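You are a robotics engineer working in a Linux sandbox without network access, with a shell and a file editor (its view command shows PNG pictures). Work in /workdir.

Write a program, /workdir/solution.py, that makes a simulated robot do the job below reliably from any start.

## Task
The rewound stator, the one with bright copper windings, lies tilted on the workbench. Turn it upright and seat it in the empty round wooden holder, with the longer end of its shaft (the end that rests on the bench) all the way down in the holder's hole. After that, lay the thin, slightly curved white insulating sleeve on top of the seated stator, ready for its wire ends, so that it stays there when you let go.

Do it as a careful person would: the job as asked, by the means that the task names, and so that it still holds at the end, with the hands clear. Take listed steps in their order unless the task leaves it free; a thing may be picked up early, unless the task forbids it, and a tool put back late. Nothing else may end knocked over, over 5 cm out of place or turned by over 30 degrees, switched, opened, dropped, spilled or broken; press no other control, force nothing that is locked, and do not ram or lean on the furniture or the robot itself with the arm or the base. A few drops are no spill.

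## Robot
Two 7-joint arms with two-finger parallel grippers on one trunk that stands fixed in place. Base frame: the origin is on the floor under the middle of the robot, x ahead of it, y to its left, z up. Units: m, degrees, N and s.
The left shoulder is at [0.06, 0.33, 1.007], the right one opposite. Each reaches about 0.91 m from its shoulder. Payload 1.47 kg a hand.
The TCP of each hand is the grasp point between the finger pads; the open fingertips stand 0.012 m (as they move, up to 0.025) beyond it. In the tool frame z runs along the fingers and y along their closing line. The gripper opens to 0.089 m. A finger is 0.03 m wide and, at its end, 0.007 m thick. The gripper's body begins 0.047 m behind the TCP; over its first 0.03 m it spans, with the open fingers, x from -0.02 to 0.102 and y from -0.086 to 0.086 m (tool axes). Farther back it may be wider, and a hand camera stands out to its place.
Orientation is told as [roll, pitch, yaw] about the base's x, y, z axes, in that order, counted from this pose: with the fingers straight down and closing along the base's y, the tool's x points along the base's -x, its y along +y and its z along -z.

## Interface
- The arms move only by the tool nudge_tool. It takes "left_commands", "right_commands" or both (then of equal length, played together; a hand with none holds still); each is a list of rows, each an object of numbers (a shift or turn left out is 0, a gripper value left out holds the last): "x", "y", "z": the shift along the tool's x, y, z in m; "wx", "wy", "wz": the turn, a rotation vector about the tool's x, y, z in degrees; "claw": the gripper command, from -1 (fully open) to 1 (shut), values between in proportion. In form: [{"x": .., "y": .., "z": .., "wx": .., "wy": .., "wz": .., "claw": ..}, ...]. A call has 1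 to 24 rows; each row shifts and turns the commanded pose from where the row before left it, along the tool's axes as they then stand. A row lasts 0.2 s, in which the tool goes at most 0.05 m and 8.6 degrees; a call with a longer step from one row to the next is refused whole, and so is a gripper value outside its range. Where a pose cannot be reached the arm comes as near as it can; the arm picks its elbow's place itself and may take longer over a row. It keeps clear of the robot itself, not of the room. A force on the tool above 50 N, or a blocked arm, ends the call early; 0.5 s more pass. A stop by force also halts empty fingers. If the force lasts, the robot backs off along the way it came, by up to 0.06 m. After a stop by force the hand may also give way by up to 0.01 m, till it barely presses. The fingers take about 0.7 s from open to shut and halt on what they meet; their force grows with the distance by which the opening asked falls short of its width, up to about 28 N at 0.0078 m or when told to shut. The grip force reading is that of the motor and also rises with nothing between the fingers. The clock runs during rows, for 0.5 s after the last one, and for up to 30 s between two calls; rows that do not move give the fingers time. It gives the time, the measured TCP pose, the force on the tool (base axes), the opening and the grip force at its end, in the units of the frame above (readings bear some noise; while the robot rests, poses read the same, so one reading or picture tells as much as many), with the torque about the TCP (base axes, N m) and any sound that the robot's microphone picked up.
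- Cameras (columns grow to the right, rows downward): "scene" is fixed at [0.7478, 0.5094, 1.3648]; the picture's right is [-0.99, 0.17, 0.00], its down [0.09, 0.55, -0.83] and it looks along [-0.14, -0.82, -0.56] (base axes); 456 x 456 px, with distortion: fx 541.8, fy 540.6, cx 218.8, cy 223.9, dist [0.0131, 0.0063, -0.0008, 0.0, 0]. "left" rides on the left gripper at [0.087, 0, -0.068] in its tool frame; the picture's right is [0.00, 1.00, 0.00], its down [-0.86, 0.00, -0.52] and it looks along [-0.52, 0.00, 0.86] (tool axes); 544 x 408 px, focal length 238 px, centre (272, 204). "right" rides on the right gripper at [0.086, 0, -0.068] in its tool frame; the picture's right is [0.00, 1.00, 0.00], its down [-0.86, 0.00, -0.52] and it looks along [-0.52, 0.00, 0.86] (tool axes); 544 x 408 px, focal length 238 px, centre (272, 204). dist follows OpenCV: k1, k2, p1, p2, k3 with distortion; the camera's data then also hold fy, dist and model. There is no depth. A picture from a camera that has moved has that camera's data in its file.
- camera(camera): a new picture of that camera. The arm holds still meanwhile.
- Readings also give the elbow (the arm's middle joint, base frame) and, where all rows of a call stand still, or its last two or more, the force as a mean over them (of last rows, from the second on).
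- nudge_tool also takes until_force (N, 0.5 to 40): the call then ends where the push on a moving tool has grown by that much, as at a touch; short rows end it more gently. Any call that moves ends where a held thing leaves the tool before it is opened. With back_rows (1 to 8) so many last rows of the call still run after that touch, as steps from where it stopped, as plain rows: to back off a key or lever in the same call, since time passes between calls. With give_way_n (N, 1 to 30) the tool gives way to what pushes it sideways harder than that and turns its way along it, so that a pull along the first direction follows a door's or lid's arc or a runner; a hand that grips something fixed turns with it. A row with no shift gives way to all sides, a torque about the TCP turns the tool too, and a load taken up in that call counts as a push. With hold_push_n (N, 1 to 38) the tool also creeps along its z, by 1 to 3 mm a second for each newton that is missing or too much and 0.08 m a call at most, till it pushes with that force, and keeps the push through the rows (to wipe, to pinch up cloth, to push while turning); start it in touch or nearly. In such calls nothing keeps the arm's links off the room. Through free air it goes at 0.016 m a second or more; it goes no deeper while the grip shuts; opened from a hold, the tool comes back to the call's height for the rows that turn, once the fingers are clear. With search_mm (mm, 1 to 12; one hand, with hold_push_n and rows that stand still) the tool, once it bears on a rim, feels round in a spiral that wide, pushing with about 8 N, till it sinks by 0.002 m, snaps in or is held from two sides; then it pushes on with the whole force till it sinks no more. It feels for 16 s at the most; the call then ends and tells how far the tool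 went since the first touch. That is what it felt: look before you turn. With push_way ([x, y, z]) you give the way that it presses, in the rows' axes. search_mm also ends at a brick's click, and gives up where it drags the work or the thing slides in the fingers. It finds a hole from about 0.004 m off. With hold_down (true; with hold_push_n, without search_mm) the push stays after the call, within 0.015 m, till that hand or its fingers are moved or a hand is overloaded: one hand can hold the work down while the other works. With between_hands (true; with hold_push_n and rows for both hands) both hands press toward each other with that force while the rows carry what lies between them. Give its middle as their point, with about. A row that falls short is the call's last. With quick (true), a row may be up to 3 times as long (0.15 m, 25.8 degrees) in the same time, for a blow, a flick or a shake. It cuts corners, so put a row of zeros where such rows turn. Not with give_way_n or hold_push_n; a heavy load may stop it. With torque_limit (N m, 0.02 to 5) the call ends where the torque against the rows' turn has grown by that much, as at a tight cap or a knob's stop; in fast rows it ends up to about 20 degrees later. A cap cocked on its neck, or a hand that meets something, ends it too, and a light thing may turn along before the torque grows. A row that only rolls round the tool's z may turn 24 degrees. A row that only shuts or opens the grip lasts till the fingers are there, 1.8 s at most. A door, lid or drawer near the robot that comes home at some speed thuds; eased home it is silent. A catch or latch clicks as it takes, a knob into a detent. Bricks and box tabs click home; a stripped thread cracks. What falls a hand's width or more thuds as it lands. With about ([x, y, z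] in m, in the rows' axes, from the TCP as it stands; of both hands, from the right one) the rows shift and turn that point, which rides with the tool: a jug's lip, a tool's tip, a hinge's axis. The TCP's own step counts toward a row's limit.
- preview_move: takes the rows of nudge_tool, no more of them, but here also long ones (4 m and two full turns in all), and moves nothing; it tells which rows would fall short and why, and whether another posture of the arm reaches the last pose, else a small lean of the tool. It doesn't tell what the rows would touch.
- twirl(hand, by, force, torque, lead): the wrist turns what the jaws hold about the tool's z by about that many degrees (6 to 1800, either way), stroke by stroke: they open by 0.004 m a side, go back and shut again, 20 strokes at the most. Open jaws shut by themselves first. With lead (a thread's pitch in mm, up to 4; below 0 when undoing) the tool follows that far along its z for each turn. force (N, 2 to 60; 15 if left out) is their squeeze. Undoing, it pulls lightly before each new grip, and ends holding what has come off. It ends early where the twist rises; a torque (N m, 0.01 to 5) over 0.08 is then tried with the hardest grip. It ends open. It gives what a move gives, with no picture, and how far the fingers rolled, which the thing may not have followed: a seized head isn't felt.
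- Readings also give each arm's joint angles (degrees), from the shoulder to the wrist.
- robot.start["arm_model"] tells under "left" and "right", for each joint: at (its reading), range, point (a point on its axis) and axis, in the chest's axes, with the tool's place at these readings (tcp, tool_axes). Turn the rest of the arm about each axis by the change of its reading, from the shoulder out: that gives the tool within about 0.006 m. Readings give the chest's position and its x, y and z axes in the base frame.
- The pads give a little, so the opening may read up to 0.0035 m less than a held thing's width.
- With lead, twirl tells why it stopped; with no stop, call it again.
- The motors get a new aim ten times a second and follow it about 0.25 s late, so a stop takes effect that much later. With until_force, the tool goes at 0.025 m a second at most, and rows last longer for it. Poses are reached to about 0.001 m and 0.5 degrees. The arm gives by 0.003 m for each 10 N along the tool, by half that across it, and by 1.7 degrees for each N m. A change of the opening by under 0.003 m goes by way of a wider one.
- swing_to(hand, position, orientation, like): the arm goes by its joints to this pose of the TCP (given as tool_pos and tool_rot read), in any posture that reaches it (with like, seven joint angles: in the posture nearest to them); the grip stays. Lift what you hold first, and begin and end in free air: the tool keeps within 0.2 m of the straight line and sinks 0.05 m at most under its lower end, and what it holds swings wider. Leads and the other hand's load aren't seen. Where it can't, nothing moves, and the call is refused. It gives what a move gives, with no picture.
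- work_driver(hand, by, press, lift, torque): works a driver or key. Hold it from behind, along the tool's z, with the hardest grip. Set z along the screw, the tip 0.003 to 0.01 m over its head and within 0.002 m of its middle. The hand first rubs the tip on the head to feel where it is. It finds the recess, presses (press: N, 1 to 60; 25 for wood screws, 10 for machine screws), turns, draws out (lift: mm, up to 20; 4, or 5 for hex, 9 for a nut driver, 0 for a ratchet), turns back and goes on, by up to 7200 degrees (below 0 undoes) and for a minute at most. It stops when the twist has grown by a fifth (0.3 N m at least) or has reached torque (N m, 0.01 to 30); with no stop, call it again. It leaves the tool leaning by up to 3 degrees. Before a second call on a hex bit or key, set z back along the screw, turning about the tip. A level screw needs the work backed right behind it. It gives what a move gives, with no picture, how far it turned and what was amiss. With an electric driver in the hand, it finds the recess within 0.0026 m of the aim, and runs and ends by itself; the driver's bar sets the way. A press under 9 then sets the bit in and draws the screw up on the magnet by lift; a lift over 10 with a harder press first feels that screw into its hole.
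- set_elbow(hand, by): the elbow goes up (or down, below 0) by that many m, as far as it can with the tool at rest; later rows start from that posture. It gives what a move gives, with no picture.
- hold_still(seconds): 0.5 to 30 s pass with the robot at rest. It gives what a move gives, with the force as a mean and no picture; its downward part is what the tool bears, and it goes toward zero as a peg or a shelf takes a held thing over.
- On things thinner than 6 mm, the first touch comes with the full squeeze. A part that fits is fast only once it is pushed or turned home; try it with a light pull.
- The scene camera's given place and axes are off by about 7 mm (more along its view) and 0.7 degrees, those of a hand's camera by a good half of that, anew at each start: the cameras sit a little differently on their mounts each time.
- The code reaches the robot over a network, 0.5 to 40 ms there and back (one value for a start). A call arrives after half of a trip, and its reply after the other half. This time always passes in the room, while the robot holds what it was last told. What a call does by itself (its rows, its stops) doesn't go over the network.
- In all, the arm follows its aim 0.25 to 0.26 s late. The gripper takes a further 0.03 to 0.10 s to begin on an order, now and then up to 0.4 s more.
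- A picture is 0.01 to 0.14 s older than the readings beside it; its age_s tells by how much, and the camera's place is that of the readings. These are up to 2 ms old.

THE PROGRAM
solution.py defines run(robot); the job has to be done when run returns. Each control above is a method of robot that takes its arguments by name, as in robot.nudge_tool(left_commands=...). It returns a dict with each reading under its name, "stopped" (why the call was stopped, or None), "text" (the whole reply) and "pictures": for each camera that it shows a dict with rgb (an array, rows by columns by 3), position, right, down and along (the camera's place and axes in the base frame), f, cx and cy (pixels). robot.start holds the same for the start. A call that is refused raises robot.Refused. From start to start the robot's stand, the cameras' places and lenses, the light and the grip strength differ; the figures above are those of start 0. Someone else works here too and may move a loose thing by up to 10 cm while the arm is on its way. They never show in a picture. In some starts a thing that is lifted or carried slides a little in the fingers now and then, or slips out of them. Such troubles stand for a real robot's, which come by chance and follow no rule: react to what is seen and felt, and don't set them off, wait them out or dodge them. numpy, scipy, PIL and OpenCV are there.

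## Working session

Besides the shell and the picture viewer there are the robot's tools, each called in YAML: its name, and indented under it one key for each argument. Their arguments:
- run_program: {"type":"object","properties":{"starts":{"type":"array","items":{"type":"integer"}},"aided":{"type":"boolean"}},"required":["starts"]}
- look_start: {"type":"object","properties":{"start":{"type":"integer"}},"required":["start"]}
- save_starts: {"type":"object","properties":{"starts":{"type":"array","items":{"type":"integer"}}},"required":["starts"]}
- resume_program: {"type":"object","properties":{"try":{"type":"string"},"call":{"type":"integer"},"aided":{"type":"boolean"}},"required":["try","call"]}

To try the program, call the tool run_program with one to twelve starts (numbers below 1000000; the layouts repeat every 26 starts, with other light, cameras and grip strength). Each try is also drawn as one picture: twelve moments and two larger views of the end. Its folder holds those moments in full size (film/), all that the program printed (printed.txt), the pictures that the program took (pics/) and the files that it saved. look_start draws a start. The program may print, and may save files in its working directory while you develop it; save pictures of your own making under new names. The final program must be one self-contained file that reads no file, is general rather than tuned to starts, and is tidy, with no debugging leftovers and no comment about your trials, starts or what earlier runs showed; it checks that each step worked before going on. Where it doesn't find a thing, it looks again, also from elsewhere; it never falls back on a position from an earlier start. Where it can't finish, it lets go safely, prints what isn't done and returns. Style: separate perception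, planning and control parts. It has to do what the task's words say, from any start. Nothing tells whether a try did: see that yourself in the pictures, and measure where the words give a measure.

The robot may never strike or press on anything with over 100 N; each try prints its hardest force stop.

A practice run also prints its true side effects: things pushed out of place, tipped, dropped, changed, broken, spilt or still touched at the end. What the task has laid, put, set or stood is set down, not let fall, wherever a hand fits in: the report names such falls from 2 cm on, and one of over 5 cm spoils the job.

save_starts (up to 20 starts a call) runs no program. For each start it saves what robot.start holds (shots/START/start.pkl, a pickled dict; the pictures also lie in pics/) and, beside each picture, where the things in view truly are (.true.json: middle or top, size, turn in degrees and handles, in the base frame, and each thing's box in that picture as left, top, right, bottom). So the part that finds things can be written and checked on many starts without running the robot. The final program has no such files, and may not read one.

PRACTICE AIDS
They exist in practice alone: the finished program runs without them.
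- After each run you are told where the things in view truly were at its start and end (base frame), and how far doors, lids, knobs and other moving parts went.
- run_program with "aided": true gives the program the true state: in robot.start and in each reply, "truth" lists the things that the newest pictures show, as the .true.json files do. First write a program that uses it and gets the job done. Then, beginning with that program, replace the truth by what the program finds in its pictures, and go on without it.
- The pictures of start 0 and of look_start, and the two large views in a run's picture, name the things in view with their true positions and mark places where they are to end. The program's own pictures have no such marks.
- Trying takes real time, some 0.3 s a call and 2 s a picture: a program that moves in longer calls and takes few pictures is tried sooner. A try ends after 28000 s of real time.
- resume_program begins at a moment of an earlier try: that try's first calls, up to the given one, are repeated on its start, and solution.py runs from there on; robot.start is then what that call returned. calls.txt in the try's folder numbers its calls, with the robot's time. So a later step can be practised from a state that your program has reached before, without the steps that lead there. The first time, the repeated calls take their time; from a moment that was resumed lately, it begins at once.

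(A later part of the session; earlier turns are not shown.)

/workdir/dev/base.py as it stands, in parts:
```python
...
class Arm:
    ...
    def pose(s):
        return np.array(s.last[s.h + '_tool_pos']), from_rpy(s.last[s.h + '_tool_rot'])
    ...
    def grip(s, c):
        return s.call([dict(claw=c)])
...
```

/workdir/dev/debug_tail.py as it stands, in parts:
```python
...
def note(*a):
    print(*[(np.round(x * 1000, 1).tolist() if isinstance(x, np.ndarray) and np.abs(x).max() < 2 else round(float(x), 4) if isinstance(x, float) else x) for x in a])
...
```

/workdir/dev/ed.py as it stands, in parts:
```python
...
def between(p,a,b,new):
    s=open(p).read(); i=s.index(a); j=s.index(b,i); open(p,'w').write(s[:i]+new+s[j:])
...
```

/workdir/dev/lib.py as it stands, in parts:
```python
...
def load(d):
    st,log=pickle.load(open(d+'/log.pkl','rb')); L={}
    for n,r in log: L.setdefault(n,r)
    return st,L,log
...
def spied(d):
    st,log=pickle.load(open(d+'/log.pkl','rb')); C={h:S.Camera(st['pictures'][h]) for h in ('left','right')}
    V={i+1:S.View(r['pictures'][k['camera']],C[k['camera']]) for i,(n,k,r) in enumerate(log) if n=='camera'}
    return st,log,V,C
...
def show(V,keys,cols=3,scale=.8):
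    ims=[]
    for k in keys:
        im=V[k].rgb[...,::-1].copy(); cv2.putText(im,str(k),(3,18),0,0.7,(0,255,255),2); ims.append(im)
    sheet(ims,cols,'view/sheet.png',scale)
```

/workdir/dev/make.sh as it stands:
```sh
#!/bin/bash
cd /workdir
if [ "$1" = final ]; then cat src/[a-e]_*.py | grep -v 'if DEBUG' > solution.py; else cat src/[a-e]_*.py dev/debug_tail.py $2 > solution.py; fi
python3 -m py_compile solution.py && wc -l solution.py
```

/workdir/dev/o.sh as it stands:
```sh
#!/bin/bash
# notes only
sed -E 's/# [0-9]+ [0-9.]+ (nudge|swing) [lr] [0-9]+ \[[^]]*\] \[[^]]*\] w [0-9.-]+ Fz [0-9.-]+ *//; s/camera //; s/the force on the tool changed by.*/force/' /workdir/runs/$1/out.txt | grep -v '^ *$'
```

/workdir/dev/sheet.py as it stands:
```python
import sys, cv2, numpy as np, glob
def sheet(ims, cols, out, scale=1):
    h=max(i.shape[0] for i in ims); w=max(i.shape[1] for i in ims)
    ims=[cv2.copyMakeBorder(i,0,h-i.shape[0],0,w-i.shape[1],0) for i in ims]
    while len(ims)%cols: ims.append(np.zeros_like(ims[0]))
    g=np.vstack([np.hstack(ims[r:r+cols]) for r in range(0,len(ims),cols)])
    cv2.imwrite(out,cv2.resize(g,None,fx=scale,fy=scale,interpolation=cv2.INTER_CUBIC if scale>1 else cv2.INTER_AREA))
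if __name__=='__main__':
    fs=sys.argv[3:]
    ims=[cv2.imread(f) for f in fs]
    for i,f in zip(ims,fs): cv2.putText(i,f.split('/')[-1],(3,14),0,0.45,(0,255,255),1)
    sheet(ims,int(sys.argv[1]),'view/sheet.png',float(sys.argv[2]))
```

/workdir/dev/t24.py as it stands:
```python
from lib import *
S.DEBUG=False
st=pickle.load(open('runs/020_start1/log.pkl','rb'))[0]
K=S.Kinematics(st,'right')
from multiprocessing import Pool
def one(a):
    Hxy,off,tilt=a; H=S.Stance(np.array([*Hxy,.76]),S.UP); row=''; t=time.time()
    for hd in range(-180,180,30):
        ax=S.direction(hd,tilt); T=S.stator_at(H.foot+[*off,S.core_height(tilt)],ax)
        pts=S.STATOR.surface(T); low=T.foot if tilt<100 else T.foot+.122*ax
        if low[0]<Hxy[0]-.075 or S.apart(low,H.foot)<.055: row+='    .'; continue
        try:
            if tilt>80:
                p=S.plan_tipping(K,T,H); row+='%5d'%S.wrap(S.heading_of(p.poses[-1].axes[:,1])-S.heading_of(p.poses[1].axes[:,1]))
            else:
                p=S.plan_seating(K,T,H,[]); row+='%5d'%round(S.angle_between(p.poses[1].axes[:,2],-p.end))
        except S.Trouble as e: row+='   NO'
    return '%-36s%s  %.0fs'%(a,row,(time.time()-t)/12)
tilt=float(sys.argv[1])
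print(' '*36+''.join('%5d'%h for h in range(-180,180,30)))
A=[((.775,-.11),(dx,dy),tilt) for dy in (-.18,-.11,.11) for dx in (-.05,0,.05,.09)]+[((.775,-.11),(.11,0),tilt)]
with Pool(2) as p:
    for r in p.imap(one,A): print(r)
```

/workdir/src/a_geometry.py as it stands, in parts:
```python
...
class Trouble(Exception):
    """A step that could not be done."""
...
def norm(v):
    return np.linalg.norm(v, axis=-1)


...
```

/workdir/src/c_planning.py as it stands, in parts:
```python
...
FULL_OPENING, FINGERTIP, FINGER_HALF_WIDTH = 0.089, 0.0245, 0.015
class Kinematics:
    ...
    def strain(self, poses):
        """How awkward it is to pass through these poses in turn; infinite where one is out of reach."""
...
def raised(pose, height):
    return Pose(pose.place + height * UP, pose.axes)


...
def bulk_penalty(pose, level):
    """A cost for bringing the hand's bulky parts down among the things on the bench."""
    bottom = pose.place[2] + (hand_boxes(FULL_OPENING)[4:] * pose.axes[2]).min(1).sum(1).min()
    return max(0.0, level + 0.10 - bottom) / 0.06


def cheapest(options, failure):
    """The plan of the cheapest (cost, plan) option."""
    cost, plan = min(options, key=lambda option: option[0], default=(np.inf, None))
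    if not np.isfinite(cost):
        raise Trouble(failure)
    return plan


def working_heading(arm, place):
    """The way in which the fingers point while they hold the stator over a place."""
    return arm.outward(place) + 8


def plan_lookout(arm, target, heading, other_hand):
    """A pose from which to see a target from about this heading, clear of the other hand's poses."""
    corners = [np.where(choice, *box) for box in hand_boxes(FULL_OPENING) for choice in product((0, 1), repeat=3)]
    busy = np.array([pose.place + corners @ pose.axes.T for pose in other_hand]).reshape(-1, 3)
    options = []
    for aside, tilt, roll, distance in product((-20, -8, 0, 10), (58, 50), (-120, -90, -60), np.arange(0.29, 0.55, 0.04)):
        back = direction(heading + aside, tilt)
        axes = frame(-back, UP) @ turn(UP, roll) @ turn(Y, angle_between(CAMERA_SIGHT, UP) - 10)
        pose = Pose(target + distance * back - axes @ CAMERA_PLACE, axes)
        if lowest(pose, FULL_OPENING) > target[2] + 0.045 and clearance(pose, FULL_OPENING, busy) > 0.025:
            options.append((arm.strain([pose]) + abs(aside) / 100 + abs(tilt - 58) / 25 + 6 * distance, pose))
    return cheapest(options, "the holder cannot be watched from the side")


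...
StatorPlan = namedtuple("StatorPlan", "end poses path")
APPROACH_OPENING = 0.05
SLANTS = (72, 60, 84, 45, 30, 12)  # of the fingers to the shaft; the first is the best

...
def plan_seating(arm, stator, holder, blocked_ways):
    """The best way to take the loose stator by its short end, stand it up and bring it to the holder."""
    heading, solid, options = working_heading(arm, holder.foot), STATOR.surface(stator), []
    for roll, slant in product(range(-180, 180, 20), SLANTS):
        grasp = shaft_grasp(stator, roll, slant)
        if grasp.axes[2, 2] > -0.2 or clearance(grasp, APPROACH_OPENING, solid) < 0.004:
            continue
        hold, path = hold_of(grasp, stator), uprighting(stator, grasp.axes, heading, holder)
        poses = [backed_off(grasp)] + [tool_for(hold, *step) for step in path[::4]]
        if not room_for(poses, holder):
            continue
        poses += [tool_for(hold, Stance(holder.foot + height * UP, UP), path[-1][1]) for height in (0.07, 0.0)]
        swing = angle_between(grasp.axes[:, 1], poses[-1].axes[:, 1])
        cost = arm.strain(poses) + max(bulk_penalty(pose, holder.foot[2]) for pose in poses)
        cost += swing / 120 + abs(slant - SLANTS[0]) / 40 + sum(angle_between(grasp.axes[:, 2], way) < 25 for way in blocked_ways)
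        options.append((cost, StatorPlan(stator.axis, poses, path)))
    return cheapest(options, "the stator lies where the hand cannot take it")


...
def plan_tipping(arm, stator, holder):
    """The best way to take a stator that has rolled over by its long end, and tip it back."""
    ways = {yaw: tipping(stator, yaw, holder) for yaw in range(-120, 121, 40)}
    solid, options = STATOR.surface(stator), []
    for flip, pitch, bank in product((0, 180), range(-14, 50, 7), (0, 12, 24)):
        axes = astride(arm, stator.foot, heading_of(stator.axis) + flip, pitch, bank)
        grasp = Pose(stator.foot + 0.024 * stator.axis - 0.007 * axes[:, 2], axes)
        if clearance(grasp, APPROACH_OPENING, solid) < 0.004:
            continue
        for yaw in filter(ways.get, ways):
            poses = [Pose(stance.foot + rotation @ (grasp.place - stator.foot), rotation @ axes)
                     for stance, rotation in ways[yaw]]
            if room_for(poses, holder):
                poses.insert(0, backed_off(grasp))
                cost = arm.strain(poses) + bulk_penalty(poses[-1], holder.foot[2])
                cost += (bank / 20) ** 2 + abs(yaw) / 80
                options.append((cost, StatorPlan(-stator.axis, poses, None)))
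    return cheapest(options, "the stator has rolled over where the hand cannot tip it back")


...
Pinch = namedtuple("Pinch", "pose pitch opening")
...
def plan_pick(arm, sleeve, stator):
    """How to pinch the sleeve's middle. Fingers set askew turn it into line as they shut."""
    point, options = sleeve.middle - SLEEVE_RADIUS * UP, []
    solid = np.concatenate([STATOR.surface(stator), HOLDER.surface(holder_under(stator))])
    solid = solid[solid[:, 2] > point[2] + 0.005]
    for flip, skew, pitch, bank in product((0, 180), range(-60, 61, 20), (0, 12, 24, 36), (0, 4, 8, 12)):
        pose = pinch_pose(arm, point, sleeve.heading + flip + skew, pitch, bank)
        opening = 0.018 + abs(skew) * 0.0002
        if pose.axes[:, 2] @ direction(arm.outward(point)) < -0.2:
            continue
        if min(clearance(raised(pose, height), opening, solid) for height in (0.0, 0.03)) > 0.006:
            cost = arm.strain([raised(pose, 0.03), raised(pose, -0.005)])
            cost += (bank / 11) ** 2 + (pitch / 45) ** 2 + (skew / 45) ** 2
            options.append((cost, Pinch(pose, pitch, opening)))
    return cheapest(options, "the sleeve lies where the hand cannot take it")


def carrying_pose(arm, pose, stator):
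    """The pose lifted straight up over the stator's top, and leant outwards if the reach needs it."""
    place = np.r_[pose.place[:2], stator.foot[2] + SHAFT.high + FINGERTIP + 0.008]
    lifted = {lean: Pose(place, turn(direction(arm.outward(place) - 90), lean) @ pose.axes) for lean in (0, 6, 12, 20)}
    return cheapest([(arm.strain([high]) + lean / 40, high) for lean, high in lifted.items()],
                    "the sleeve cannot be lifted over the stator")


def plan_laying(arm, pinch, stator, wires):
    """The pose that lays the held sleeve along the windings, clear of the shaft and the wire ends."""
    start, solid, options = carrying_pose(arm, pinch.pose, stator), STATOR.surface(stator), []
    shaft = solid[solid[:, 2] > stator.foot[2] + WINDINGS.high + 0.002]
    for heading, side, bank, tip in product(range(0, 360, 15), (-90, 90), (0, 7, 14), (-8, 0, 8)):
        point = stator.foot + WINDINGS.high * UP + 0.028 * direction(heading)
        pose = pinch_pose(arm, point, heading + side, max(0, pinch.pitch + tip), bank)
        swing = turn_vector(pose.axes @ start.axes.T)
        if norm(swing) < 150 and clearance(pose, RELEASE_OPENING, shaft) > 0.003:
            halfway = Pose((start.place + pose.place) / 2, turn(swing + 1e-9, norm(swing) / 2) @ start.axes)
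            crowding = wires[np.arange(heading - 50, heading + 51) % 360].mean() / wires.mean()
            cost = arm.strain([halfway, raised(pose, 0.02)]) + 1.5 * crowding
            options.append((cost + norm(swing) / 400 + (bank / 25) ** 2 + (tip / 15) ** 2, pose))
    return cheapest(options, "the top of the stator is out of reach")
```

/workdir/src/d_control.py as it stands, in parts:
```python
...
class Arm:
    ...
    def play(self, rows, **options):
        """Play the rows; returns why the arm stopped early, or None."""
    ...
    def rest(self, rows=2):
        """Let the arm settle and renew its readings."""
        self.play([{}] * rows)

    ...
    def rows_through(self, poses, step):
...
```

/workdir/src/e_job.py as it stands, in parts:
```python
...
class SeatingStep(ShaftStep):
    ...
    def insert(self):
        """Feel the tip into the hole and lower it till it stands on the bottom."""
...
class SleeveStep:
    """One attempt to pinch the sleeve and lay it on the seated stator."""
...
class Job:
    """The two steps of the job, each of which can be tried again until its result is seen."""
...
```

```bash
cd /workdir; python3 - <<'EOF'
import sys; sys.path.insert(0,'dev'); from ed import *
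between(C,"def cheapest(","def working_heading(",'''def easiest(arm, options, failure):
    """Of (cost, poses, plan) options, the plan whose cost plus the strain of its poses is least."""
    least, chosen = np.inf, None
    for cost, poses, plan in sorted(options, key=lambda option: option[0]):
        if cost < least and (total := cost + arm.strain(poses)) < least:
            least, chosen = total, plan
    if chosen is None:
        raise Trouble(failure)
    return chosen


''')
sub(C,"options.append((arm.strain([pose]) + abs(aside) / 100 + abs(tilt - 58) / 25 + 6 * distance, pose))","options.append((abs(aside) / 100 + abs(tilt - 58) / 25 + 6 * distance, [pose], pose))")
sub(C,"cost = arm.strain(poses) + max(bulk_penalty(pose, holder.foot[2]) for pose in poses)","cost = max(bulk_penalty(pose, holder.foot[2]) for pose in poses)")
sub(C,"options.append((cost, StatorPlan(stator.axis, poses, path)))","options.append((cost, poses, StatorPlan(stator.axis, poses, path)))")
sub(C,'''                cost = arm.strain(poses) + bulk_penalty(poses[-1], holder.foot[2])
                cost += (bank / 20) ** 2 + abs(yaw) / 80
                options.append((cost, StatorPlan(-stator.axis, poses, None)))''','''                cost = bulk_penalty(poses[-1], holder.foot[2]) + (bank / 20) ** 2 + abs(yaw) / 80
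                options.append((cost, poses, StatorPlan(-stator.axis, poses, None)))''')
sub(C,'''            cost = arm.strain([raised(pose, 0.03), raised(pose, -0.005)])
            cost += (bank / 11) ** 2 + (pitch / 45) ** 2 + (skew / 45) ** 2
            options.append((cost, Pinch(pose, pitch, opening)))''','''            cost = (bank / 11) ** 2 + (pitch / 45) ** 2 + (skew / 45) ** 2
            options.append((cost, [raised(pose, 0.03), raised(pose, -0.005)], Pinch(pose, pitch, opening)))''')
sub(C,'''    return cheapest([(arm.strain([high]) + lean / 40, high) for lean, high in lifted.items()],
                    "the sleeve cannot be lifted over the stator")''','''    return easiest(arm, [(lean / 40, [high], high) for lean, high in lifted.items()],
                   "the sleeve cannot be lifted over the stator")''')
sub(C,'''            cost = arm.strain([halfway, raised(pose, 0.02)]) + 1.5 * crowding
            options.append((cost + norm(swing) / 400 + (bank / 25) ** 2 + (tip / 15) ** 2, pose))''','''            cost = 1.5 * crowding + norm(swing) / 400 + (bank / 25) ** 2 + (tip / 15) ** 2
            options.append((cost, [halfway, raised(pose, 0.02)], pose))''')
s=open(C).read().replace('return cheapest(options,','return easiest(arm, options,').replace("SLANTS = (72, 60, 84, 45, 30, 12)","SLANTS = (72, 60, 84, 90, 45, 30, 12)"); open(C,'w').write(s)
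EOF
grep -n cheapest src/*; python3 --version; export OMP_NUM_THREADS=1;  timeout 560 python3 -u dev/t24.py 137
```

```text
Python 3.13.15
                                     -180 -150 -120  -90  -60  -30    0   30   60   90  120  150
((0.775, -0.11), (-0.05, -0.18), 137.0)    .    .  120   NO   NO   NO   NO   NO   NO  -11  -51    .  2s
((0.775, -0.11), (0, -0.18), 137.0)    NO   NO  131   91   51   NO   NO   28  -11  -51  -51 -131  6s
((0.775, -0.11), (0.05, -0.18), 137.0)   NO   NO   NO   91   51   11    0    0  -11  -51 -142   NO  6s
((0.775, -0.11), (0.09, -0.18), 137.0)   NO   NO   NO  102   62   NO   NO   NO  -62  -62   NO   NO  5s
((0.775, -0.11), (-0.05, -0.11), 137.0)    .    .   NO   NO   NO   NO   NO   NO   NO  -11  -40    .  1s
((0.775, -0.11), (0, -0.11), 137.0)    NO   NO   NO   NO   91   NO   NO   40  -11  -51  -51 -131  4s
((0.775, -0.11), (0.05, -0.11), 137.0)   NO   NO   NO   NO   NO   51    0  -11  -11  -51 -142   NO  4s
((0.775, -0.11), (0.09, -0.11), 137.0)   NO   NO   NO   NO   NO   NO   NO   NO  -22  -62   NO   NO  5s
((0.775, -0.11), (-0.05, 0.11), 137.0)    .    .   NO   NO   NO   NO   NO   NO   NO   NO   NO    .  1s
((0.775, -0.11), (0, 0.11), 137.0)     NO   NO   NO   NO   62   NO   NO   NO -102   NO   NO   NO  3s
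((0.775, -0.11), (0.05, 0.11), 137.0)   NO   NO   NO   NO   NO   NO   NO   NO   NO   NO   NO   NO  4s
((0.775, -0.11), (0.09, 0.11), 137.0)   NO   NO   NO   NO   NO   NO   NO   NO   NO   NO   NO   NO  4s
((0.775, -0.11), (0.11, 0), 137.0)     NO   NO   NO   NO   NO   NO   NO   NO   NO   NO   NO   NO  4s
```

```bash
cd /workdir; cat dev/x_flip.py; dev/o.sh 030_start2 | grep -E "stator \[|Trouble" | sed -E 's/fits.*way/way/' | cut -c1-170
```

```text
_real = SeatingStep.run; _tip = TippingStep.run; _state = {'n': 0}
ATTEMPTS = 6
def _flip(self):
    if _state['n'] >= 1: return _real(self)
    _state['n'] += 1
    self.take(); g = self.arm.pose; s = self.stator; self.arm.grip(0.006)
    c = core_of(s); path = []
    for y in np.linspace(0, -100, 15):
        R = turn(UP, y); a = R @ s.axis; s1 = Stance(c - CORE_MIDDLE * a + y * 0.0001 * X, a); R1 = R @ g.axes; path.append((s1, R1))
    for s2, R in tilting(s1, 90, True)[1:]: path.append((s2, R @ R1))
    R2 = path[-1][1]; c = core_of(s2)
    for y in np.linspace(0, 85, 15):
        R = turn(UP, y); a = R @ s2.axis; path.append((Stance(c - CORE_MIDDLE * a, a), R @ R2))
    ps = [tool_for(self.hold, *p) for p in path]; out = []
    for i, p in enumerate(ps):
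        lean = p.axes[:, 2] @ X; need = np.degrees(max(0, np.arcsin(0.2) - np.arcsin(lean)))
        out.append(Pose(p.place, turn(-Y, min(need, 25)) @ p.axes))
    self.arm.move(*out, step=0.008); self.arm.rest(3)
    self.arm.grip(APPROACH_OPENING); self.arm.move(raised(self.arm.pose, 0.06))
    raise Trouble('put on rim on purpose')
def _over(self):
    _state['n'] += 1
    if _state['n'] != 2 or not (self.scene.arms['right'].robot.start['right_tool_pos'][0] * 1e4) % 2 < 5 * UPSIDE: return _tip(self)
    self.take(); g = self.arm.pose
    self.arm.move(*[Pose(f + R @ (g.place - self.stator.foot), R @ g.axes) for (f, a), R in tilting(self.stator, 122, True)[1:]], step=0.006); self.arm.rest(3)
    self.arm.grip(APPROACH_OPENING); self.arm.move(backed_off(self.arm.pose))
SeatingStep.run = _flip; TippingStep.run = _over
Job.lay_sleeve = lambda self: None
UPSIDE = 1
# 30 right way [(56, 85), (122, 70)] stator [718.8, -234.3, 800.1] 8.1152 55.9 TRUE [0.718, -0.234, 0.799] yaw 98.0 tilt 56 err [ 0.8 -0.3  1.1]
Trouble: put on rim on purpose.
# 72 right way [(90, 87), (90, 72)] stator [708.8, -258.4, 809.3] -5.9178 90.181 TRUE [0.709, -0.258, 0.81] yaw 84.0 tilt 90 err [-0.2 -0.4 -0.7]
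# 117 right way [(137, 95), (59, 69)] stator [753.6, -268.8, 809.9] -5.2639 137.0 TRUE [0.754, -0.268, 0.809] yaw 65.0 tilt 137 err [-0.4 -0.8  0.9]
Trouble: the stator lies where the hand cannot take it.
# 135 right way [(56, 76), (138, 91)] stator [753.9, -268.8, 809.5] -5.4389 137.6667 TRUE [0.754, -0.268, 0.809] yaw 65.0 tilt 137 err [-0.1 -0.8  0.5]
# 180 right way [(56, 83), (123, 66)] stator [718.9, -249.0, 800.0] 5.675 55.9 TRUE [0.718, -0.249, 0.799] yaw 96.0 tilt 56 err [0.9 0.  1. ]
```

```bash
cd /workdir; sed -i 's/tilting(s1, 90, True)/tilting(s1, 90, 0, 1.0)/; s/tilting(self.stator, 122, True)/tilting(self.stator, 122, 65, 1.0)/' dev/x_flip.py; dev/make.sh x dev/x_flip.py
```

```text
1681 solution.py
```

run_program:
  starts: [2]
  aided: true

```text
start 2: the program ran to its end; ended at 446 s after 235 calls; force stops 0; side effects: none; picture: runs/036_start2/film.png
truly, at the start (base frame, m): rewound stator middle [0.718, -0.234, 0.799], turned 98.0 degrees; right stator holder hole top [0.725, -0.11, 0.766], turned -90.0 degrees; curved glass sleeve middle [0.689, -0.001, 0.762]; paper press lever middle [0.756, 0.15, 0.813], turned to -0.0 degrees (shut 0.0, open 31.0); slot paper middle [0.712, 0.151, 0.76], turned -2.0 degrees; green screwdriver middle [0.739, -0.378, 0.768], turned 43.0 degrees; slot paper middle [0.741, 0.058, 0.76], turned -122.0 degrees; combination pliers middle [0.738, -0.425, 0.768], turned -98.0 degrees; wooden stator holder middle [0.725, -0.11, 0.785], turned -90.0 degrees; slot paper middle [0.772, 0.094, 0.76], turned -102.0 degrees; slot paper middle [0.776, 0.089, 0.761], turned -102.0 degrees; slot paper press middle [0.791, 0.157, 0.793], turned -90.0 degrees; taped mixer shell middle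 [0.73, 0.301, 0.805], turned -90.0 degrees; combination pliers handle middle [0.751, -0.451, 0.768], turned to -0.0 degrees (shut -1.0, open 28.0); steel screw middle [0.784, -0.026, 0.762], turned 154.0 degrees; small rubber foot middle [0.791, -0.021, 0.764], turned -90.0 degrees
truly, at the end (base frame, m): rewound stator middle [0.725, -0.11, 0.827], turned 170.0 degrees; right stator holder hole top [0.725, -0.11, 0.766], turned -90.0 degrees; curved glass sleeve middle [0.689, -0.001, 0.762]; taped mixer shell middle [0.73, 0.301, 0.805], turned -90.0 degrees; green screwdriver middle [0.739, -0.378, 0.768], turned 43.0 degrees; combination pliers middle [0.738, -0.425, 0.768], turned -98.0 degrees; combination pliers handle middle [0.751, -0.451, 0.768], turned to -0.0 degrees (shut -1.0, open 28.0); paper press lever middle [0.756, 0.15, 0.813], turned to -0.0 degrees (shut 0.0, open 31.0); red screwdriver middle [0.822, -0.398, 0.773], turned 55.0 degrees; red wire stripper middle [0.759, 0.22, 0.765], turned -142.0 degrees; slot paper middle [0.712, 0.151, 0.76], turned -2.0 degrees
truly, parts that move: paper press lever turns from 0 (shut) to 31 (open) degrees: -0 at the start, -0 to -0 on the way, -0 at the end; combination pliers handle turns from -1 (shut) to 28 (open) degrees: -0 at the start, -0 to -0 on the way, -0 at the end; red wire stripper handle turns from 10 (shut) to -14 (open) degrees: 0 at the start, 0 to 0 on the way, 0 at the end; grey motor shaft turns from 0 (shut) to 360 (open) degrees: 0.1 at the start, 0.1 to 0.1 on the way, 0.1 at the end; fan stand spindle turns from 0 (shut) to 360 (open) degrees: -0 at the start, -0 to -0 on the way, -0 at the end; speed switch stem turns from 0 (shut) to 135 (open) degrees: 0 at the start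, 0 to 0 on the way, 0 at the end
Trouble: put on rim on purpose.
Trouble: the stator lies where the hand cannot take it.
Done: the stator is seated and the sleeve lies on top of it.
```

```bash
cd /workdir; dev/o.sh $(basename $(ls -d runs/*_start2 | tail -1)) | grep -E "stator \[|Trouble|force|thud" | sed -E 's/fits.*way/way/' | cut -c1-170
```

```text
# 30 right way [(56, 86), (123, 69)] stator [718.2, -234.3, 799.8] 8.3017 55.9 TRUE [0.718, -0.234, 0.799] yaw 98.0 tilt 56 err [ 0.2 -0.3  0.8]
Trouble: put on rim on purpose.
# 72 right way [(90, 87), (90, 71)] stator [707.7, -258.1, 808.8] -6.1513 90.4453 TRUE [0.708, -0.257, 0.81] yaw 84.0 tilt 90 err [-0.3 -1.1 -1.2]
# 117 right way [(137, 89), (42, 75)] stator [751.1, -245.9, 809.8] 56.2444 137.0 TRUE [0.751, -0.245, 0.809] yaw 127.0 tilt 137 err [ 0.1 -0.9  0.8]
Trouble: the stator lies where the hand cannot take it.
# 143 right way [(137, 89), (43, 75)] stator [750.8, -246.2, 809.7] 56.5093 137.0 TRUE [0.751, -0.245, 0.809] yaw 127.0 tilt 137 err [-0.2 -1.2  0.7]
# 188 right way [(56, 85), (122, 69)] stator [706.7, -348.7, 799.4] 47.8662 55.9 TRUE [0.706, -0.349, 0.799] yaw 173.0 tilt 56 err [0.7 0.3 0.4]
stopped in row 16 (right hand): force
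```

```bash
cd /workdir; dev/o.sh 036_start2 | grep -B3 -A2 "force" | cut -c1-200; cat > dev/x_sleeve.py <<'EOF'

import time as _t
_rng = np.random.default_rng(int(_t.time() * 1000) % 2 ** 31); _drops = [0]
_lay = SleeveStep.lay
def _dropping(self):
    if _drops[0] >= 2: return _lay(self)
    _drops[0] += 1
    place = plan_laying(self.arm.model, self.pinch, self.stator, self.wires)
    poses = [carrying_pose(self.arm.model, way, self.stator) for way in (self.arm.pose, place)]
    rows = self.arm.rows_through(poses, 0.015); n0 = len(self.arm.rows_through(poses[:1], 0.015))
    k = int(_rng.integers(3, n0)) if _drops[0] == 1 else int(_rng.integers(n0, n0 + 0.7 * (len(rows) - n0)))
    rows = rows[:k + 2]; rows[k]['claw'] = 1 - 2 * 0.012 / FULL_OPENING
    self.arm.play(rows[:k]); self.arm.play(rows[k:]); self.arm.rest(3)
    note('DROP at row', k - n0, 'tcp', self.arm.pose.place - self.stator.foot)
    self.arm.grip(0.0); raise Trouble('dropped on purpose')
SleeveStep.lay = _dropping
_loc = Job.locate_sleeve
def _located(self):
    try: _loc(self)
    finally:
        T = [t['centre'] for n, k, r in self.arms['right'].robot.log if n == 'camera' for t in r.get('truth') or [] if 'sleeve' in t['name']]
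        note('SLEEVE', self.sleeve and self.sleeve.middle - self.seated.foot, self.sleeve and float(self.sleeve.heading), 'true', T and np.array(T[-1]) - self.seated.foot)
Job.locate_sleeve = _located
EOF
dev/make.sh x dev/x_sleeve.py
```

```text
held 0.53 0.38 hold [-114.8, -0.0, 47.3] [943.0, 0.0, -332.7] tip [-0.4, 1.0, 66.7] axis [-4.4, 3.6, 1000.0]
# 210 left holderfit 0.61 watch [724.8, -110.7, 759.8] [0.3, -0.2, 0.0]
held 0.54 0.44 hold [-116.9, -0.0, 48.2] [942.7, -0.0, -333.6] tip [0.2, 0.2, 53.1] axis [-4.3, -2.8, 1000.0]
stopped in row 16 (right hand): force
bottom True -0.0013
# 222 right 
1674 solution.py
```

run_program:
  starts: [3,4,5,6,7,8]
  aided: true

```text
start 3: the program ran to its end; ended at 391 s after 235 calls; force stops 0; side effects: none; picture: runs/037_start3/film.png
truly, at the start (base frame, m): rewound stator middle [0.768, -0.284, 0.799], turned 98.0 degrees; right stator holder hole top [0.775, -0.16, 0.766], turned -90.0 degrees; curved glass sleeve middle [0.739, -0.051, 0.762]
truly, at the end (base frame, m): rewound stator middle [0.775, -0.16, 0.827], turned 112.0 degrees; right stator holder hole top [0.775, -0.16, 0.766], turned -90.0 degrees; curved glass sleeve middle [0.773, -0.188, 0.855]; taped mixer shell middle [0.78, 0.251, 0.805], turned -90.0 degrees; green screwdriver middle [0.789, -0.428, 0.768], turned 43.0 degrees; combination pliers middle [0.788, -0.475, 0.768], turned -98.0 degrees
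truly, parts that move: paper press lever turns from 0 (shut) to 31 (open) degrees: -0 at the start, -0 to -0 on the way, -0 at the end; red wire stripper handle turns from 10 (shut) to -14 (open) degrees: 0 at the start, 0 to 0 on the way, 0 at the end; grey motor shaft turns from 0 (shut) to 360 (open) degrees: 0.1 at the start, 0.1 to 0.1 on the way, 0.1 at the end; cream motor shaft turns from 0 (shut) to 360 (open) degrees: -0 at the start, -0 to -0 on the way, -0 at the end; fan stand spindle turns from 0 (shut) to 360 (open) degrees: -0 at the start, -0 to -0 on the way, -0 at the end; green long-nose pliers handle turns from 2 (shut) to -22 (open) degrees: -0 at the start, -0 to -0 on the way, -0 at the end; combination pliers handle turns from -1 (shut) to 28 (open) degrees: -0 at the start, -0 to -0 on the way, -0 at the end; speed switch stem turns from 0 (shut) to 135 (open) degrees: 0 at the start, 0 to 0 on the way, 0 at the end
Trouble: the stator slipped out of the fingers.
Trouble: dropped on purpose.
Trouble: dropped on purpose.
Done: the stator is seated and the sleeve lies on top of it.

start 4: the program ran to its end; ended at 337 s after 190 calls; force stops 0; side effects: none; picture: runs/037_start4/film.png
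truly, at the start (base frame, m): rewound stator middle [0.768, -0.234, 0.799], turned 98.0 degrees; right stator holder hole top [0.775, -0.11, 0.766], turned -90.0 degrees; curved glass sleeve middle [0.739, 0.0, 0.762]
truly, at the end (base frame, m): rewound stator middle [0.774, -0.11, 0.827], turned 115.0 degrees; right stator holder hole top [0.775, -0.11, 0.766], turned -90.0 degrees; curved glass sleeve middle [0.771, -0.136, 0.855]; taped mixer shell middle [0.78, 0.301, 0.805], turned -90.0 degrees; green screwdriver middle [0.789, -0.378, 0.768], turned 43.0 degrees; combination pliers middle [0.788, -0.425, 0.768], turned -98.0 degrees; combination pliers handle middle [0.801, -0.45, 0.768], turned to -0.0 degrees (shut -1.0, open 28.0)
truly, parts that move: combination pliers handle turns from -1 (shut) to 28 (open) degrees: -0 at the start, -0 to -0 on the way, -0 at the end; paper press lever turns from 0 (shut) to 31 (open) degrees: -0 at the start, -0 to -0 on the way, -0 at the end; red wire stripper handle turns from 10 (shut) to -14 (open) degrees: 0 at the start, 0 to 0 on the way, 0 at the end; grey motor shaft turns from 0 (shut) to 360 (open) degrees: 0.1 at the start, 0.1 to 0.1 on the way, 0.1 at the end; fan stand spindle turns from 0 (shut) to 360 (open) degrees: -0 at the start, -0 to -0 on the way, -0 at the end; speed switch stem turns from 0 (shut) to 135 (open) degrees: 0 at the start, 0 to 0 on the way, 0 at the end; green long-nose pliers handle turns from 2 (shut) to -22 (open) degrees: -0 at the start, -0 to -0 on the way, -0 at the end
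Trouble: dropped on purpose.
Trouble: dropped on purpose.
Done: the stator is seated and the sleeve lies on top of it.

start 5: the program ran to its end; ended at 405 s after 235 calls; force stops 0; side effects: none; picture: runs/037_start5/film.png
truly, at the start (base frame, m): rewound stator middle [0.718, -0.234, 0.799], turned 98.0 degrees; right stator holder hole top [0.725, -0.11, 0.766], turned -90.0 degrees; curved glass sleeve middle [0.689, -0.001, 0.762]
truly, at the end (base frame, m): rewound stator middle [0.724, -0.111, 0.827], turned 100.0 degrees; right stator holder hole top [0.725, -0.11, 0.766], turned -90.0 degrees; curved glass sleeve middle [0.731, -0.137, 0.855]; taped mixer shell middle [0.73, 0.301, 0.805], turned -90.0 degrees; green screwdriver middle [0.739, -0.378, 0.768], turned 43.0 degrees; combination pliers middle [0.738, -0.425, 0.768], turned -98.0 degrees; right stator wire end middle [0.697, -0.089, 0.859]; combination pliers handle middle [0.751, -0.451, 0.768], turned to -0.0 degrees (shut -1.0, open 28.0); paper press lever middle [0.756, 0.15, 0.813], turned to -0.0 degrees (shut 0.0, open 31.0); red screwdriver middle [0.822, -0.398, 0.773], turned 55.0 degrees; red wire stripper middle [0.759, 0.22, 0.765], turned -142.0 degrees; slot paper middle [0.712, 0.151, 0.76], turned -2.0 degrees
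truly, parts that move: combination pliers handle turns from -1 (shut) to 28 (open) degrees: -0 at the start, -0 to -0 on the way, -0 at the end; paper press lever turns from 0 (shut) to 31 (open) degrees: -0 at the start, -0 to -0 on the way, -0 at the end; red wire stripper handle turns from 10 (shut) to -14 (open) degrees: 0 at the start, 0 to 0 on the way, 0 at the end; grey motor shaft turns from 0 (shut) to 360 (open) degrees: 0.1 at the start, 0.1 to 0.1 on the way, 0.1 at the end; cream motor shaft turns from 0 (shut) to 360 (open) degrees: -0 at the start, -0 to -0 on the way, -0 at the end; green long-nose pliers handle turns from 2 (shut) to -22 (open) degrees: -0 at the start, -0 to -0 on the way, -0 at the end; fan stand spindle turns from 0 (shut) to 360 (open) degrees: -0 at the start, -0 to -0 on the way, -0 at the end; speed switch stem turns from 0 (shut) to 135 (open) degrees: 0 at the start, 0 to 0 on the way, 0 at the end
Trouble: the stator slipped out of the fingers.
Trouble: dropped on purpose.
Trouble: dropped on purpose.
Done: the stator is seated and the sleeve lies on top of it.

start 6: the program ran to its end; ended at 794 s after 467 calls; force stops 0; side effects: none; picture: runs/037_start6/film.png
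truly, at the start (base frame, m): rewound stator middle [0.768, -0.284, 0.799], turned 98.0 degrees; right stator holder hole top [0.775, -0.16, 0.766], turned -90.0 degrees; curved glass sleeve middle [0.739, -0.051, 0.762]
truly, at the end (base frame, m): rewound stator middle [0.775, -0.16, 0.827], turned 112.0 degrees; right stator holder hole top [0.775, -0.16, 0.766], turned -90.0 degrees; curved glass sleeve middle [0.756, -0.093, 0.769]; taped mixer shell middle [0.78, 0.251, 0.805], turned -90.0 degrees; green screwdriver middle [0.789, -0.428, 0.768], turned 43.0 degrees; combination pliers middle [0.788, -0.475, 0.768], turned -98.0 degrees
truly, parts that move: paper press lever turns from 0 (shut) to 31 (open) degrees: -0 at the start, -0 to -0 on the way, -0 at the end; red wire stripper handle turns from 10 (shut) to -14 (open) degrees: 0 at the start, 0 to 0 on the way, 0 at the end; grey motor shaft turns from 0 (shut) to 360 (open) degrees: 0.1 at the start, 0.1 to 0.1 on the way, 0.1 at the end; cream motor shaft turns from 0 (shut) to 360 (open) degrees: -0 at the start, -0 to -0 on the way, -0 at the end; fan stand spindle turns from 0 (shut) to 360 (open) degrees: -0 at the start, -0 to -0 on the way, -0 at the end; combination pliers handle turns from -1 (shut) to 28 (open) degrees: -0 at the start, -0 to -0 on the way, -0 at the end; speed switch stem turns from 0 (shut) to 135 (open) degrees: 0 at the start, 0 to 0 on the way, 0 at the end; green long-nose pliers handle turns from 2 (shut) to -22 (open) degrees: -0 at the start, -0 to -0 on the way, -0 at the end
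Trouble: dropped on purpose.
Trouble: dropped on purpose.
Trouble: the sleeve is nowhere to be seen.
Trouble: the sleeve is nowhere to be seen.
Trouble: the sleeve is nowhere to be seen.
Trouble: the sleeve is nowhere to be seen.
Trouble: the sleeve is nowhere to be seen.
Not done: the sleeve is not lying on the seated stator.

start 7: the program ran to its end; ended at 521 s after 318 calls; force stops 0; side effects: none; picture: runs/037_start7/film.png
truly, at the start (base frame, m): rewound stator middle [0.768, -0.234, 0.799], turned 98.0 degrees; right stator holder hole top [0.775, -0.11, 0.766], turned -90.0 degrees; curved glass sleeve middle [0.739, -0.001, 0.762]; slot paper middle [0.762, 0.151, 0.76], turned -2.0 degrees; paper press lever middle [0.806, 0.15, 0.813], turned to -0.0 degrees (shut 0.0, open 31.0); slot paper middle [0.791, 0.058, 0.76], turned -122.0 degrees; taped mixer shell middle [0.78, 0.301, 0.805], turned -90.0 degrees
truly, at the end (base frame, m): rewound stator middle [0.776, -0.11, 0.827], turned 116.0 degrees; right stator holder hole top [0.775, -0.111, 0.766], turned -90.0 degrees; curved glass sleeve middle [0.744, -0.05, 0.77]; taped mixer shell middle [0.78, 0.301, 0.805], turned -90.0 degrees; green screwdriver middle [0.789, -0.378, 0.768], turned 43.0 degrees; combination pliers middle [0.788, -0.425, 0.768], turned -98.0 degrees; combination pliers handle middle [0.801, -0.451, 0.768], turned to -0.0 degrees (shut -1.0, open 28.0)
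truly, parts that move: paper press lever turns from 0 (shut) to 31 (open) degrees: -0 at the start, -0 to -0 on the way, -0 at the end; combination pliers handle turns from -1 (shut) to 28 (open) degrees: -0 at the start, -0 to -0 on the way, -0 at the end; red wire stripper handle turns from 10 (shut) to -14 (open) degrees: 0 at the start, 0 to 0 on the way, 0 at the end; grey motor shaft turns from 0 (shut) to 360 (open) degrees: 0.1 at the start, 0.1 to 0.1 on the way, 0.1 at the end; fan stand spindle turns from 0 (shut) to 360 (open) degrees: -0 at the start, -0 to -0 on the way, -0 at the end; speed switch stem turns from 0 (shut) to 135 (open) degrees: 0 at the start, 0 to 0 on the way, 0 at the end; green long-nose pliers handle turns from 2 (shut) to -22 (open) degrees: -0 at the start, -0 to -0 on the way, -0 at the end; cream motor shaft turns from 0 (shut) to 360 (open) degrees: -0 at the start, -0 to -0 on the way, -0 at the end
Trouble: dropped on purpose.
Trouble: dropped on purpose.
Trouble: no place to look from can be reached.
Trouble: no place to look from can be reached.
Trouble: no place to look from can be reached.
Trouble: no place to look from can be reached.
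Trouble: no place to look from can be reached.
Not done: the sleeve is not lying on the seated stator.

start 8: the program ran to its end; ended at 327 s after 191 calls; force stops 0; side effects: none; picture: runs/037_start8/film.png
truly, at the start (base frame, m): rewound stator middle [0.718, -0.234, 0.799], turned 98.0 degrees; right stator holder hole top [0.725, -0.11, 0.766], turned -90.0 degrees; curved glass sleeve middle [0.689, -0.001, 0.762]; paper press lever middle [0.756, 0.15, 0.813], turned to -0.0 degrees (shut 0.0, open 31.0); slot paper middle [0.712, 0.151, 0.76], turned -2.0 degrees; slot paper middle [0.741, 0.058, 0.76], turned -122.0 degrees; slot paper press middle [0.791, 0.157, 0.793], turned -90.0 degrees; slot paper middle [0.772, 0.094, 0.76], turned -102.0 degrees; taped mixer shell middle [0.73, 0.301, 0.805], turned -90.0 degrees; slot paper middle [0.776, 0.089, 0.761], turned -102.0 degrees; wooden stator holder middle [0.725, -0.11, 0.785], turned -90.0 degrees; red wire stripper middle [0.759, 0.22, 0.765], turned -142.0 degrees; red wire stripper handle middle [0.78, 0.209, 0.764], turned to 0.0 degrees (shut 10.0, open -14.0); steel screw middle [0.784, -0.026, 0.762], turned 154.0 degrees; small rubber foot middle [0.791, -0.021, 0.764], turned -90.0 degrees; steel screw middle [0.784, -0.036, 0.762], turned -172.0 degrees
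truly, at the end (base frame, m): rewound stator middle [0.725, -0.11, 0.827], turned 116.0 degrees; right stator holder hole top [0.725, -0.111, 0.766], turned -90.0 degrees; curved glass sleeve middle [0.733, -0.082, 0.855]; taped mixer shell middle [0.73, 0.301, 0.805], turned -90.0 degrees; green screwdriver middle [0.739, -0.378, 0.768], turned 43.0 degrees; combination pliers middle [0.738, -0.425, 0.768], turned -98.0 degrees; combination pliers handle middle [0.751, -0.451, 0.768], turned to -0.0 degrees (shut -1.0, open 28.0); paper press lever middle [0.756, 0.15, 0.813], turned to -0.0 degrees (shut 0.0, open 31.0); red screwdriver middle [0.822, -0.398, 0.773], turned 55.0 degrees; red wire stripper middle [0.759, 0.22, 0.765], turned -142.0 degrees; slot paper middle [0.712, 0.151, 0.76], turned -2.0 degrees
truly, parts that move: paper press lever turns from 0 (shut) to 31 (open) degrees: -0 at the start, -0 to -0 on the way, -0 at the end; red wire stripper handle turns from 10 (shut) to -14 (open) degrees: 0 at the start, 0 to 0 on the way, 0 at the end; combination pliers handle turns from -1 (shut) to 28 (open) degrees: -0 at the start, -0 to -0 on the way, -0 at the end; grey motor shaft turns from 0 (shut) to 360 (open) degrees: 0.1 at the start, 0.1 to 0.1 on the way, 0.1 at the end; fan stand spindle turns from 0 (shut) to 360 (open) degrees: -0 at the start, -0 to -0 on the way, -0 at the end; speed switch stem turns from 0 (shut) to 135 (open) degrees: 0 at the start, 0 to 0 on the way, 0 at the end
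Trouble: dropped on purpose.
Trouble: dropped on purpose.
Done: the stator is seated and the sleeve lies on top of it.
```

```bash
cd /workdir; for s in 3 4 5 6 7 8; do echo == $s; dev/o.sh 037_start$s | grep -oE "(DROP.*|SLEEVE.*)" | head -5 | cut -c1-140; done; echo; grep -A45 "dropped on purpose" runs/037_start7/out.txt | tail -46 | cut -c1-170 | head -24; ls runs/037_start6/pics | tail -3; ls -la runs/037_start[67]/log.pkl
```

```text
== 3
SLEEVE [-38.0, 110.5, -2.9] 105.7155 true [-36.4, 109.9, -4.3]
DROP at row -6 tcp [-41.1, 112.8, 95.0]
SLEEVE [-41.7, 110.0, -2.8] 86.8517 true [-39.3, 109.5, -4.3]
DROP at row 1 tcp [-32.9, 79.9, 153.4]
SLEEVE [-3.8, 107.1, -2.8] 70.1344 true [-6.9, 108.5, -4.3]
== 4
SLEEVE [-37.0, 107.9, -2.2] 106.9793 true [-35.1, 108.9, -4.5]
DROP at row -3 tcp [-40.5, 109.7, 139.1]
SLEEVE [-41.7, 132.6, -2.5] 121.7722 true [-43.6, 130.8, -4.5]
DROP at row 3 tcp [-23.8, 62.6, 154.1]
SLEEVE [-39.6, 79.1, -2.8] 100.6551 true [-42.7, 78.0, -4.5]
== 5
SLEEVE [-36.5, 112.3, -1.7] 105.8553 true [-34.7, 112.0, -3.4]
DROP at row -5 tcp [-35.8, 114.2, 109.9]
SLEEVE [-28.1, 111.1, -2.6] 75.1756 true [-26.7, 110.5, -3.4]
DROP at row 0 tcp [-22.7, 83.3, 154.3]
SLEEVE [-21.6, 119.9, -2.6] 78.1416 true [-19.7, 120.0, -3.4]
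== 6
SLEEVE [-38.7, 110.9, -2.1] 105.5297 true [-36.7, 111.2, -4.1]
DROP at row -3 tcp [-38.8, 112.7, 140.1]
SLEEVE [-40.3, 112.9, -2.4] 86.8926 true [-37.9, 113.5, -4.1]
DROP at row 4 tcp [-16.8, 34.7, 154.6]
SLEEVE [-38.3, 110.0, -2.4] 86.8926 true [-17.9, 66.5, 2.9]
== 7
SLEEVE [-39.7, 108.6, -2.3] 106.2207 true [-38.2, 108.5, -3.3]
DROP at row -6 tcp [-43.5, 110.6, 95.9]
SLEEVE [-44.9, 111.7, -2.8] 85.368 true [-42.7, 110.7, -3.3]
DROP at row 7 tcp [-13.4, 13.8, 154.9]
SLEEVE [-42.0, 109.2, -2.8] 85.368 true [-30.9, 59.2, 4.7]
== 8
SLEEVE [-38.7, 111.1, -2.2] 105.8382 true [-36.7, 110.6, -3.6]
DROP at row -1 tcp [-35.9, 99.7, 153.9]
SLEEVE [-64.3, 127.7, -3.3] 42.9387 true [-62.5, 125.3, -3.6]
DROP at row 3 tcp [-33.7, 64.1, 155.1]
SLEEVE [-37.6, 84.8, -4.0] -2.5868 true [-37.7, 87.0, -3.6]

Trouble: dropped on purpose.
# 144 252.0 swing r 0 [668, -145, 979] [14, 15, 4, 131, 2, -26, -2] w 0.011 Fz 1.0 
# 145 252.9 nudge r 2 [668, -145, 979] [14, 15, 4, 131, 2, -26, -2] w 0.011 Fz 0.3 
# 146 254.2 nudge r 1 [668, -145, 980] [14, 15, 4, 131, 2, -26, -2] w 0.0888 Fz 0.9 
# 147 camera right # 148 256.0 swing r 0 [738, -124, 967] [17, 26, 0, 95, 0, 25, 0] w 0.0888 Fz -0.5 
# 149 256.9 nudge r 2 [737, -123, 967] [18, 26, -1, 95, 0, 25, 0] w 0.0888 Fz -0.2 
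# 150 camera right seated 0.44 0.47 stands [-2.8, 2.5, 0.0]
sleeve 0.41 sleeve on top None
# 151 260.3 swing r 0 [614, -58, 949] [25, 17, 1, 135, 1, -32, -1] w 0.0888 Fz -0.7 
# 152 263.5 nudge r 4 [632, -51, 892] [25, 29, 1, 130, 0, -38, -1] w 0.0888 Fz -0.4 
# 153 camera right # 154 264.9 nudge r 4 [615, -57, 950] [25, 17, 2, 135, 1, -32, -1] w 0.0888 Fz -0.5 
# 155 266.6 swing r 0 [676, -27, 949] [25, 24, 2, 102, -2, 21, 1] w 0.0888 Fz -0.9 
# 156 270.3 nudge r 4 [698, -18, 880] [25, 34, 2, 99, -2, 14, 1] w 0.0888 Fz 0.8 
# 157 camera right sleeve 0.57 # 158 273.1 nudge r 4 [677, -27, 950] [24, 24, 2, 102, -2, 20, 1] w 0.0888 Fz 0.5 
# 159 274.5 swing r 0 [813, -4, 949] [23, 48, 0, 81, -2, -9, 2] w 0.0888 Fz 0.2 
# 160 277.8 nudge r 4 [830, 3, 887] [23, 59, 0, 72, -2, -11, 2] w 0.0888 Fz -0.5 
# 161 camera right # 162 279.1 nudge r 4 [814, -4, 950] [23, 48, 0, 80, -2, -9, 2] w 0.0888 Fz -0.1 
sleeve 0.68 sleeve 0.64 # 163 284.7 swing r 0 [619, -59, 949] [24, 18, 2, 134, 0, -32, -1] w 0.0888 Fz 0.5 
# 164 287.8 nudge r 3 [634, -54, 895] [24, 28, 2, 130, 0, -38, -1] w 0.0888 Fz -0.2 
# 165 camera right # 166 288.9 nudge r 3 [619, -59, 947] [24, 18, 2, 134, 1, -32, -2] w 0.0888 Fz -0.7 
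# 167 290.7 swing r 0 [680, -29, 950] [26, 24, -1, 102, 0, 21, 0] w 0.0888 Fz 0.4 
# 168 294.2 nudge r 4 [699, -20, 880] [26, 34, 0, 99, 0, 14, 0] w 0.0888 Fz 0.2 
# 169 camera right sleeve 0.57 # 170 296.8 nudge r 4 [679, -28, 952] [25, 24, 1, 102, 0, 21, -1] w 0.0888 Fz 0.2 
# 171 298.1 swing r 0 [815, -4, 950] [23, 49, 0, 80, 0, -8, 0] w 0.0888 Fz 0.1 
508_right.png
511_right.json
511_right.png
-rw-r--r-- 1 agent agent 77725835 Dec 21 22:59 runs/037_start6/log.pkl
-rw-r--r-- 1 agent agent 49163567 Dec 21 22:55 runs/037_start7/log.pkl
```

```bash
cd /workdir; grep -oE "# [0-9]+ camera [a-z]+ sleeve[^#]*" runs/037_start6/out.txt | cut -c1-90 | sed -n 1,24p | tr '\n' ';'; echo; grep -oE "# [0-9]+ camera [a-z]+" runs/037_start6/out.txt | awk '{print $2}' | tr '\n' ' ' | cut -c1-300; cat dev/v.py; cat > dev/t25.py <<'EOF'
from lib import *
import os
for d,n in (('runs/037_start6',215),('runs/037_start7',215)):
    st,log=pickle.load(open(d+'/log.pkl','rb'))
    os.makedirs('dev/keep',exist_ok=True); os.makedirs('dev/keep/'+d[5:],exist_ok=True)
    pickle.dump((st,log[:n]),open('dev/keep/'+d[5:]+'/log.pkl','wb'))
EOF
python3 dev/t25.py; ls -la dev/keep/*
```

```text
# 90 camera right sleeve 0.72 SLEEVE [-38.7, 110.9, -2.1] 105.5297 true [-36.7, 111.2, -4.;# 94 camera right sleeve 0.87 sleeve [737.0, -51.3, 764.0] seen [0.2, -1.5, 0.0] pitch 12 ;# 120 camera right sleeve 0.73 SLEEVE [-40.3, 112.9, -2.4] 86.8926 true [-37.9, 113.5, -4.;# 124 camera right sleeve 0.87 sleeve [735.6, -49.5, 763.8] seen [0.0, -1.1, 0.0] pitch 12;# 151 camera right sleeve 0.58 ;# 163 camera right sleeve 0.56 ;# 187 camera right sleeve 0.4 sleeve 0.46 sleeve 0.41 ;# 203 camera right sleeve 0.49 sleeve 0.49 sleeve 0.5 ;# 210 camera right sleeve 0.52 ;# 228 camera right sleeve 0.58 ;# 240 camera right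 sleeve 0.5 ;# 264 camera right sleeve 0.44 sleeve 0.45 sleeve 0.43 ;# 280 camera right sleeve 0.47 sleeve 0.46 sleeve 0.48 SLEEVE [-38.1, 109.7, -2.4] 86.8926;# 293 camera right sleeve 0.56 ;# 317 camera right sleeve 0.4 sleeve 0.45 sleeve 0.44 ;# 333 camera right sleeve 0.48 sleeve 0.5 sleeve 0.5 SLEEVE [-39.9, 112.9, -2.4] 86.8926 t;# 346 camera right sleeve 0.56 ;# 370 camera right sleeve 0.46 sleeve 0.44 sleeve 0.44 ;# 386 camera right sleeve 0.49 sleeve 0.5 sleeve 0.51 ;# 393 camera right sleeve 0.5 sleeve 0.51 ;# 411 camera right sleeve 0.58 ;# 423 camera right sleeve 0.51 ;# 447 camera right sleeve 0.39 sleeve 0.46 sleeve 0.43 ;# 463 camera right sleeve 0.44 sleeve 0.47 sleeve 0.44 SLEEVE [-38.2, 110.1, -2.4] 86.8926;
5 8 13 16 19 22 26 30 34 38 44 47 54 57 60 72 75 80 86 90 94 110 113 116 120 124 141 144 147 151 155 159 163 167 173 176 181 184 187 192 197 200 203 206 210 214 218 221 224 228 232 236 240 244 250 253 258 261 264 269 274 277 280 283 286 289 293 297 303 306 311 314 317 322 327 330 333 336 339 342 346
from lib import *
d=glob.glob('runs/'+sys.argv[1])[0]; st,log,V,C=spied(d); keys=[int(k) for k in sys.argv[2].split(',')] if len(sys.argv)>2 else list(V)
print(list(V)); show(V,keys,int(sys.argv[3]) if len(sys.argv)>3 else 3,float(sys.argv[4]) if len(sys.argv)>4 else .8)
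dev/keep/037_start6:
total 32700
drwxr-xr-x 2 agent agent     4096 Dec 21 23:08 .
drwxr-xr-x 4 agent agent     4096 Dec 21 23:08 ..
-rw-r--r-- 1 agent agent 33473277 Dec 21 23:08 log.pkl

dev/keep/037_start7:
total 32052
drwxr-xr-x 2 agent agent     4096 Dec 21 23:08 .
drwxr-xr-x 4 agent agent     4096 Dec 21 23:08 ..
-rw-r--r-- 1 agent agent 32811571 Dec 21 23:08 log.pkl
```

```bash
cd /workdir; cat > dev/t26.py <<'EOF'
from lib import *
ims=[]
for d,keys in (('dev/keep/037_start6',(144,147,151)),('dev/keep/037_start7',(150,153,157))):
    st,log,V,C=spied(d)
    for k in keys:
        im=V[k].rgb[...,::-1].copy(); cv2.putText(im,str(k),(3,18),0,0.7,(0,255,255),2); ims.append(im[40:330,100:450])
sheet(ims,3,'view/sheet.png',1.3)
EOF
python3 dev/t26.py
```

```text
(no output)
```

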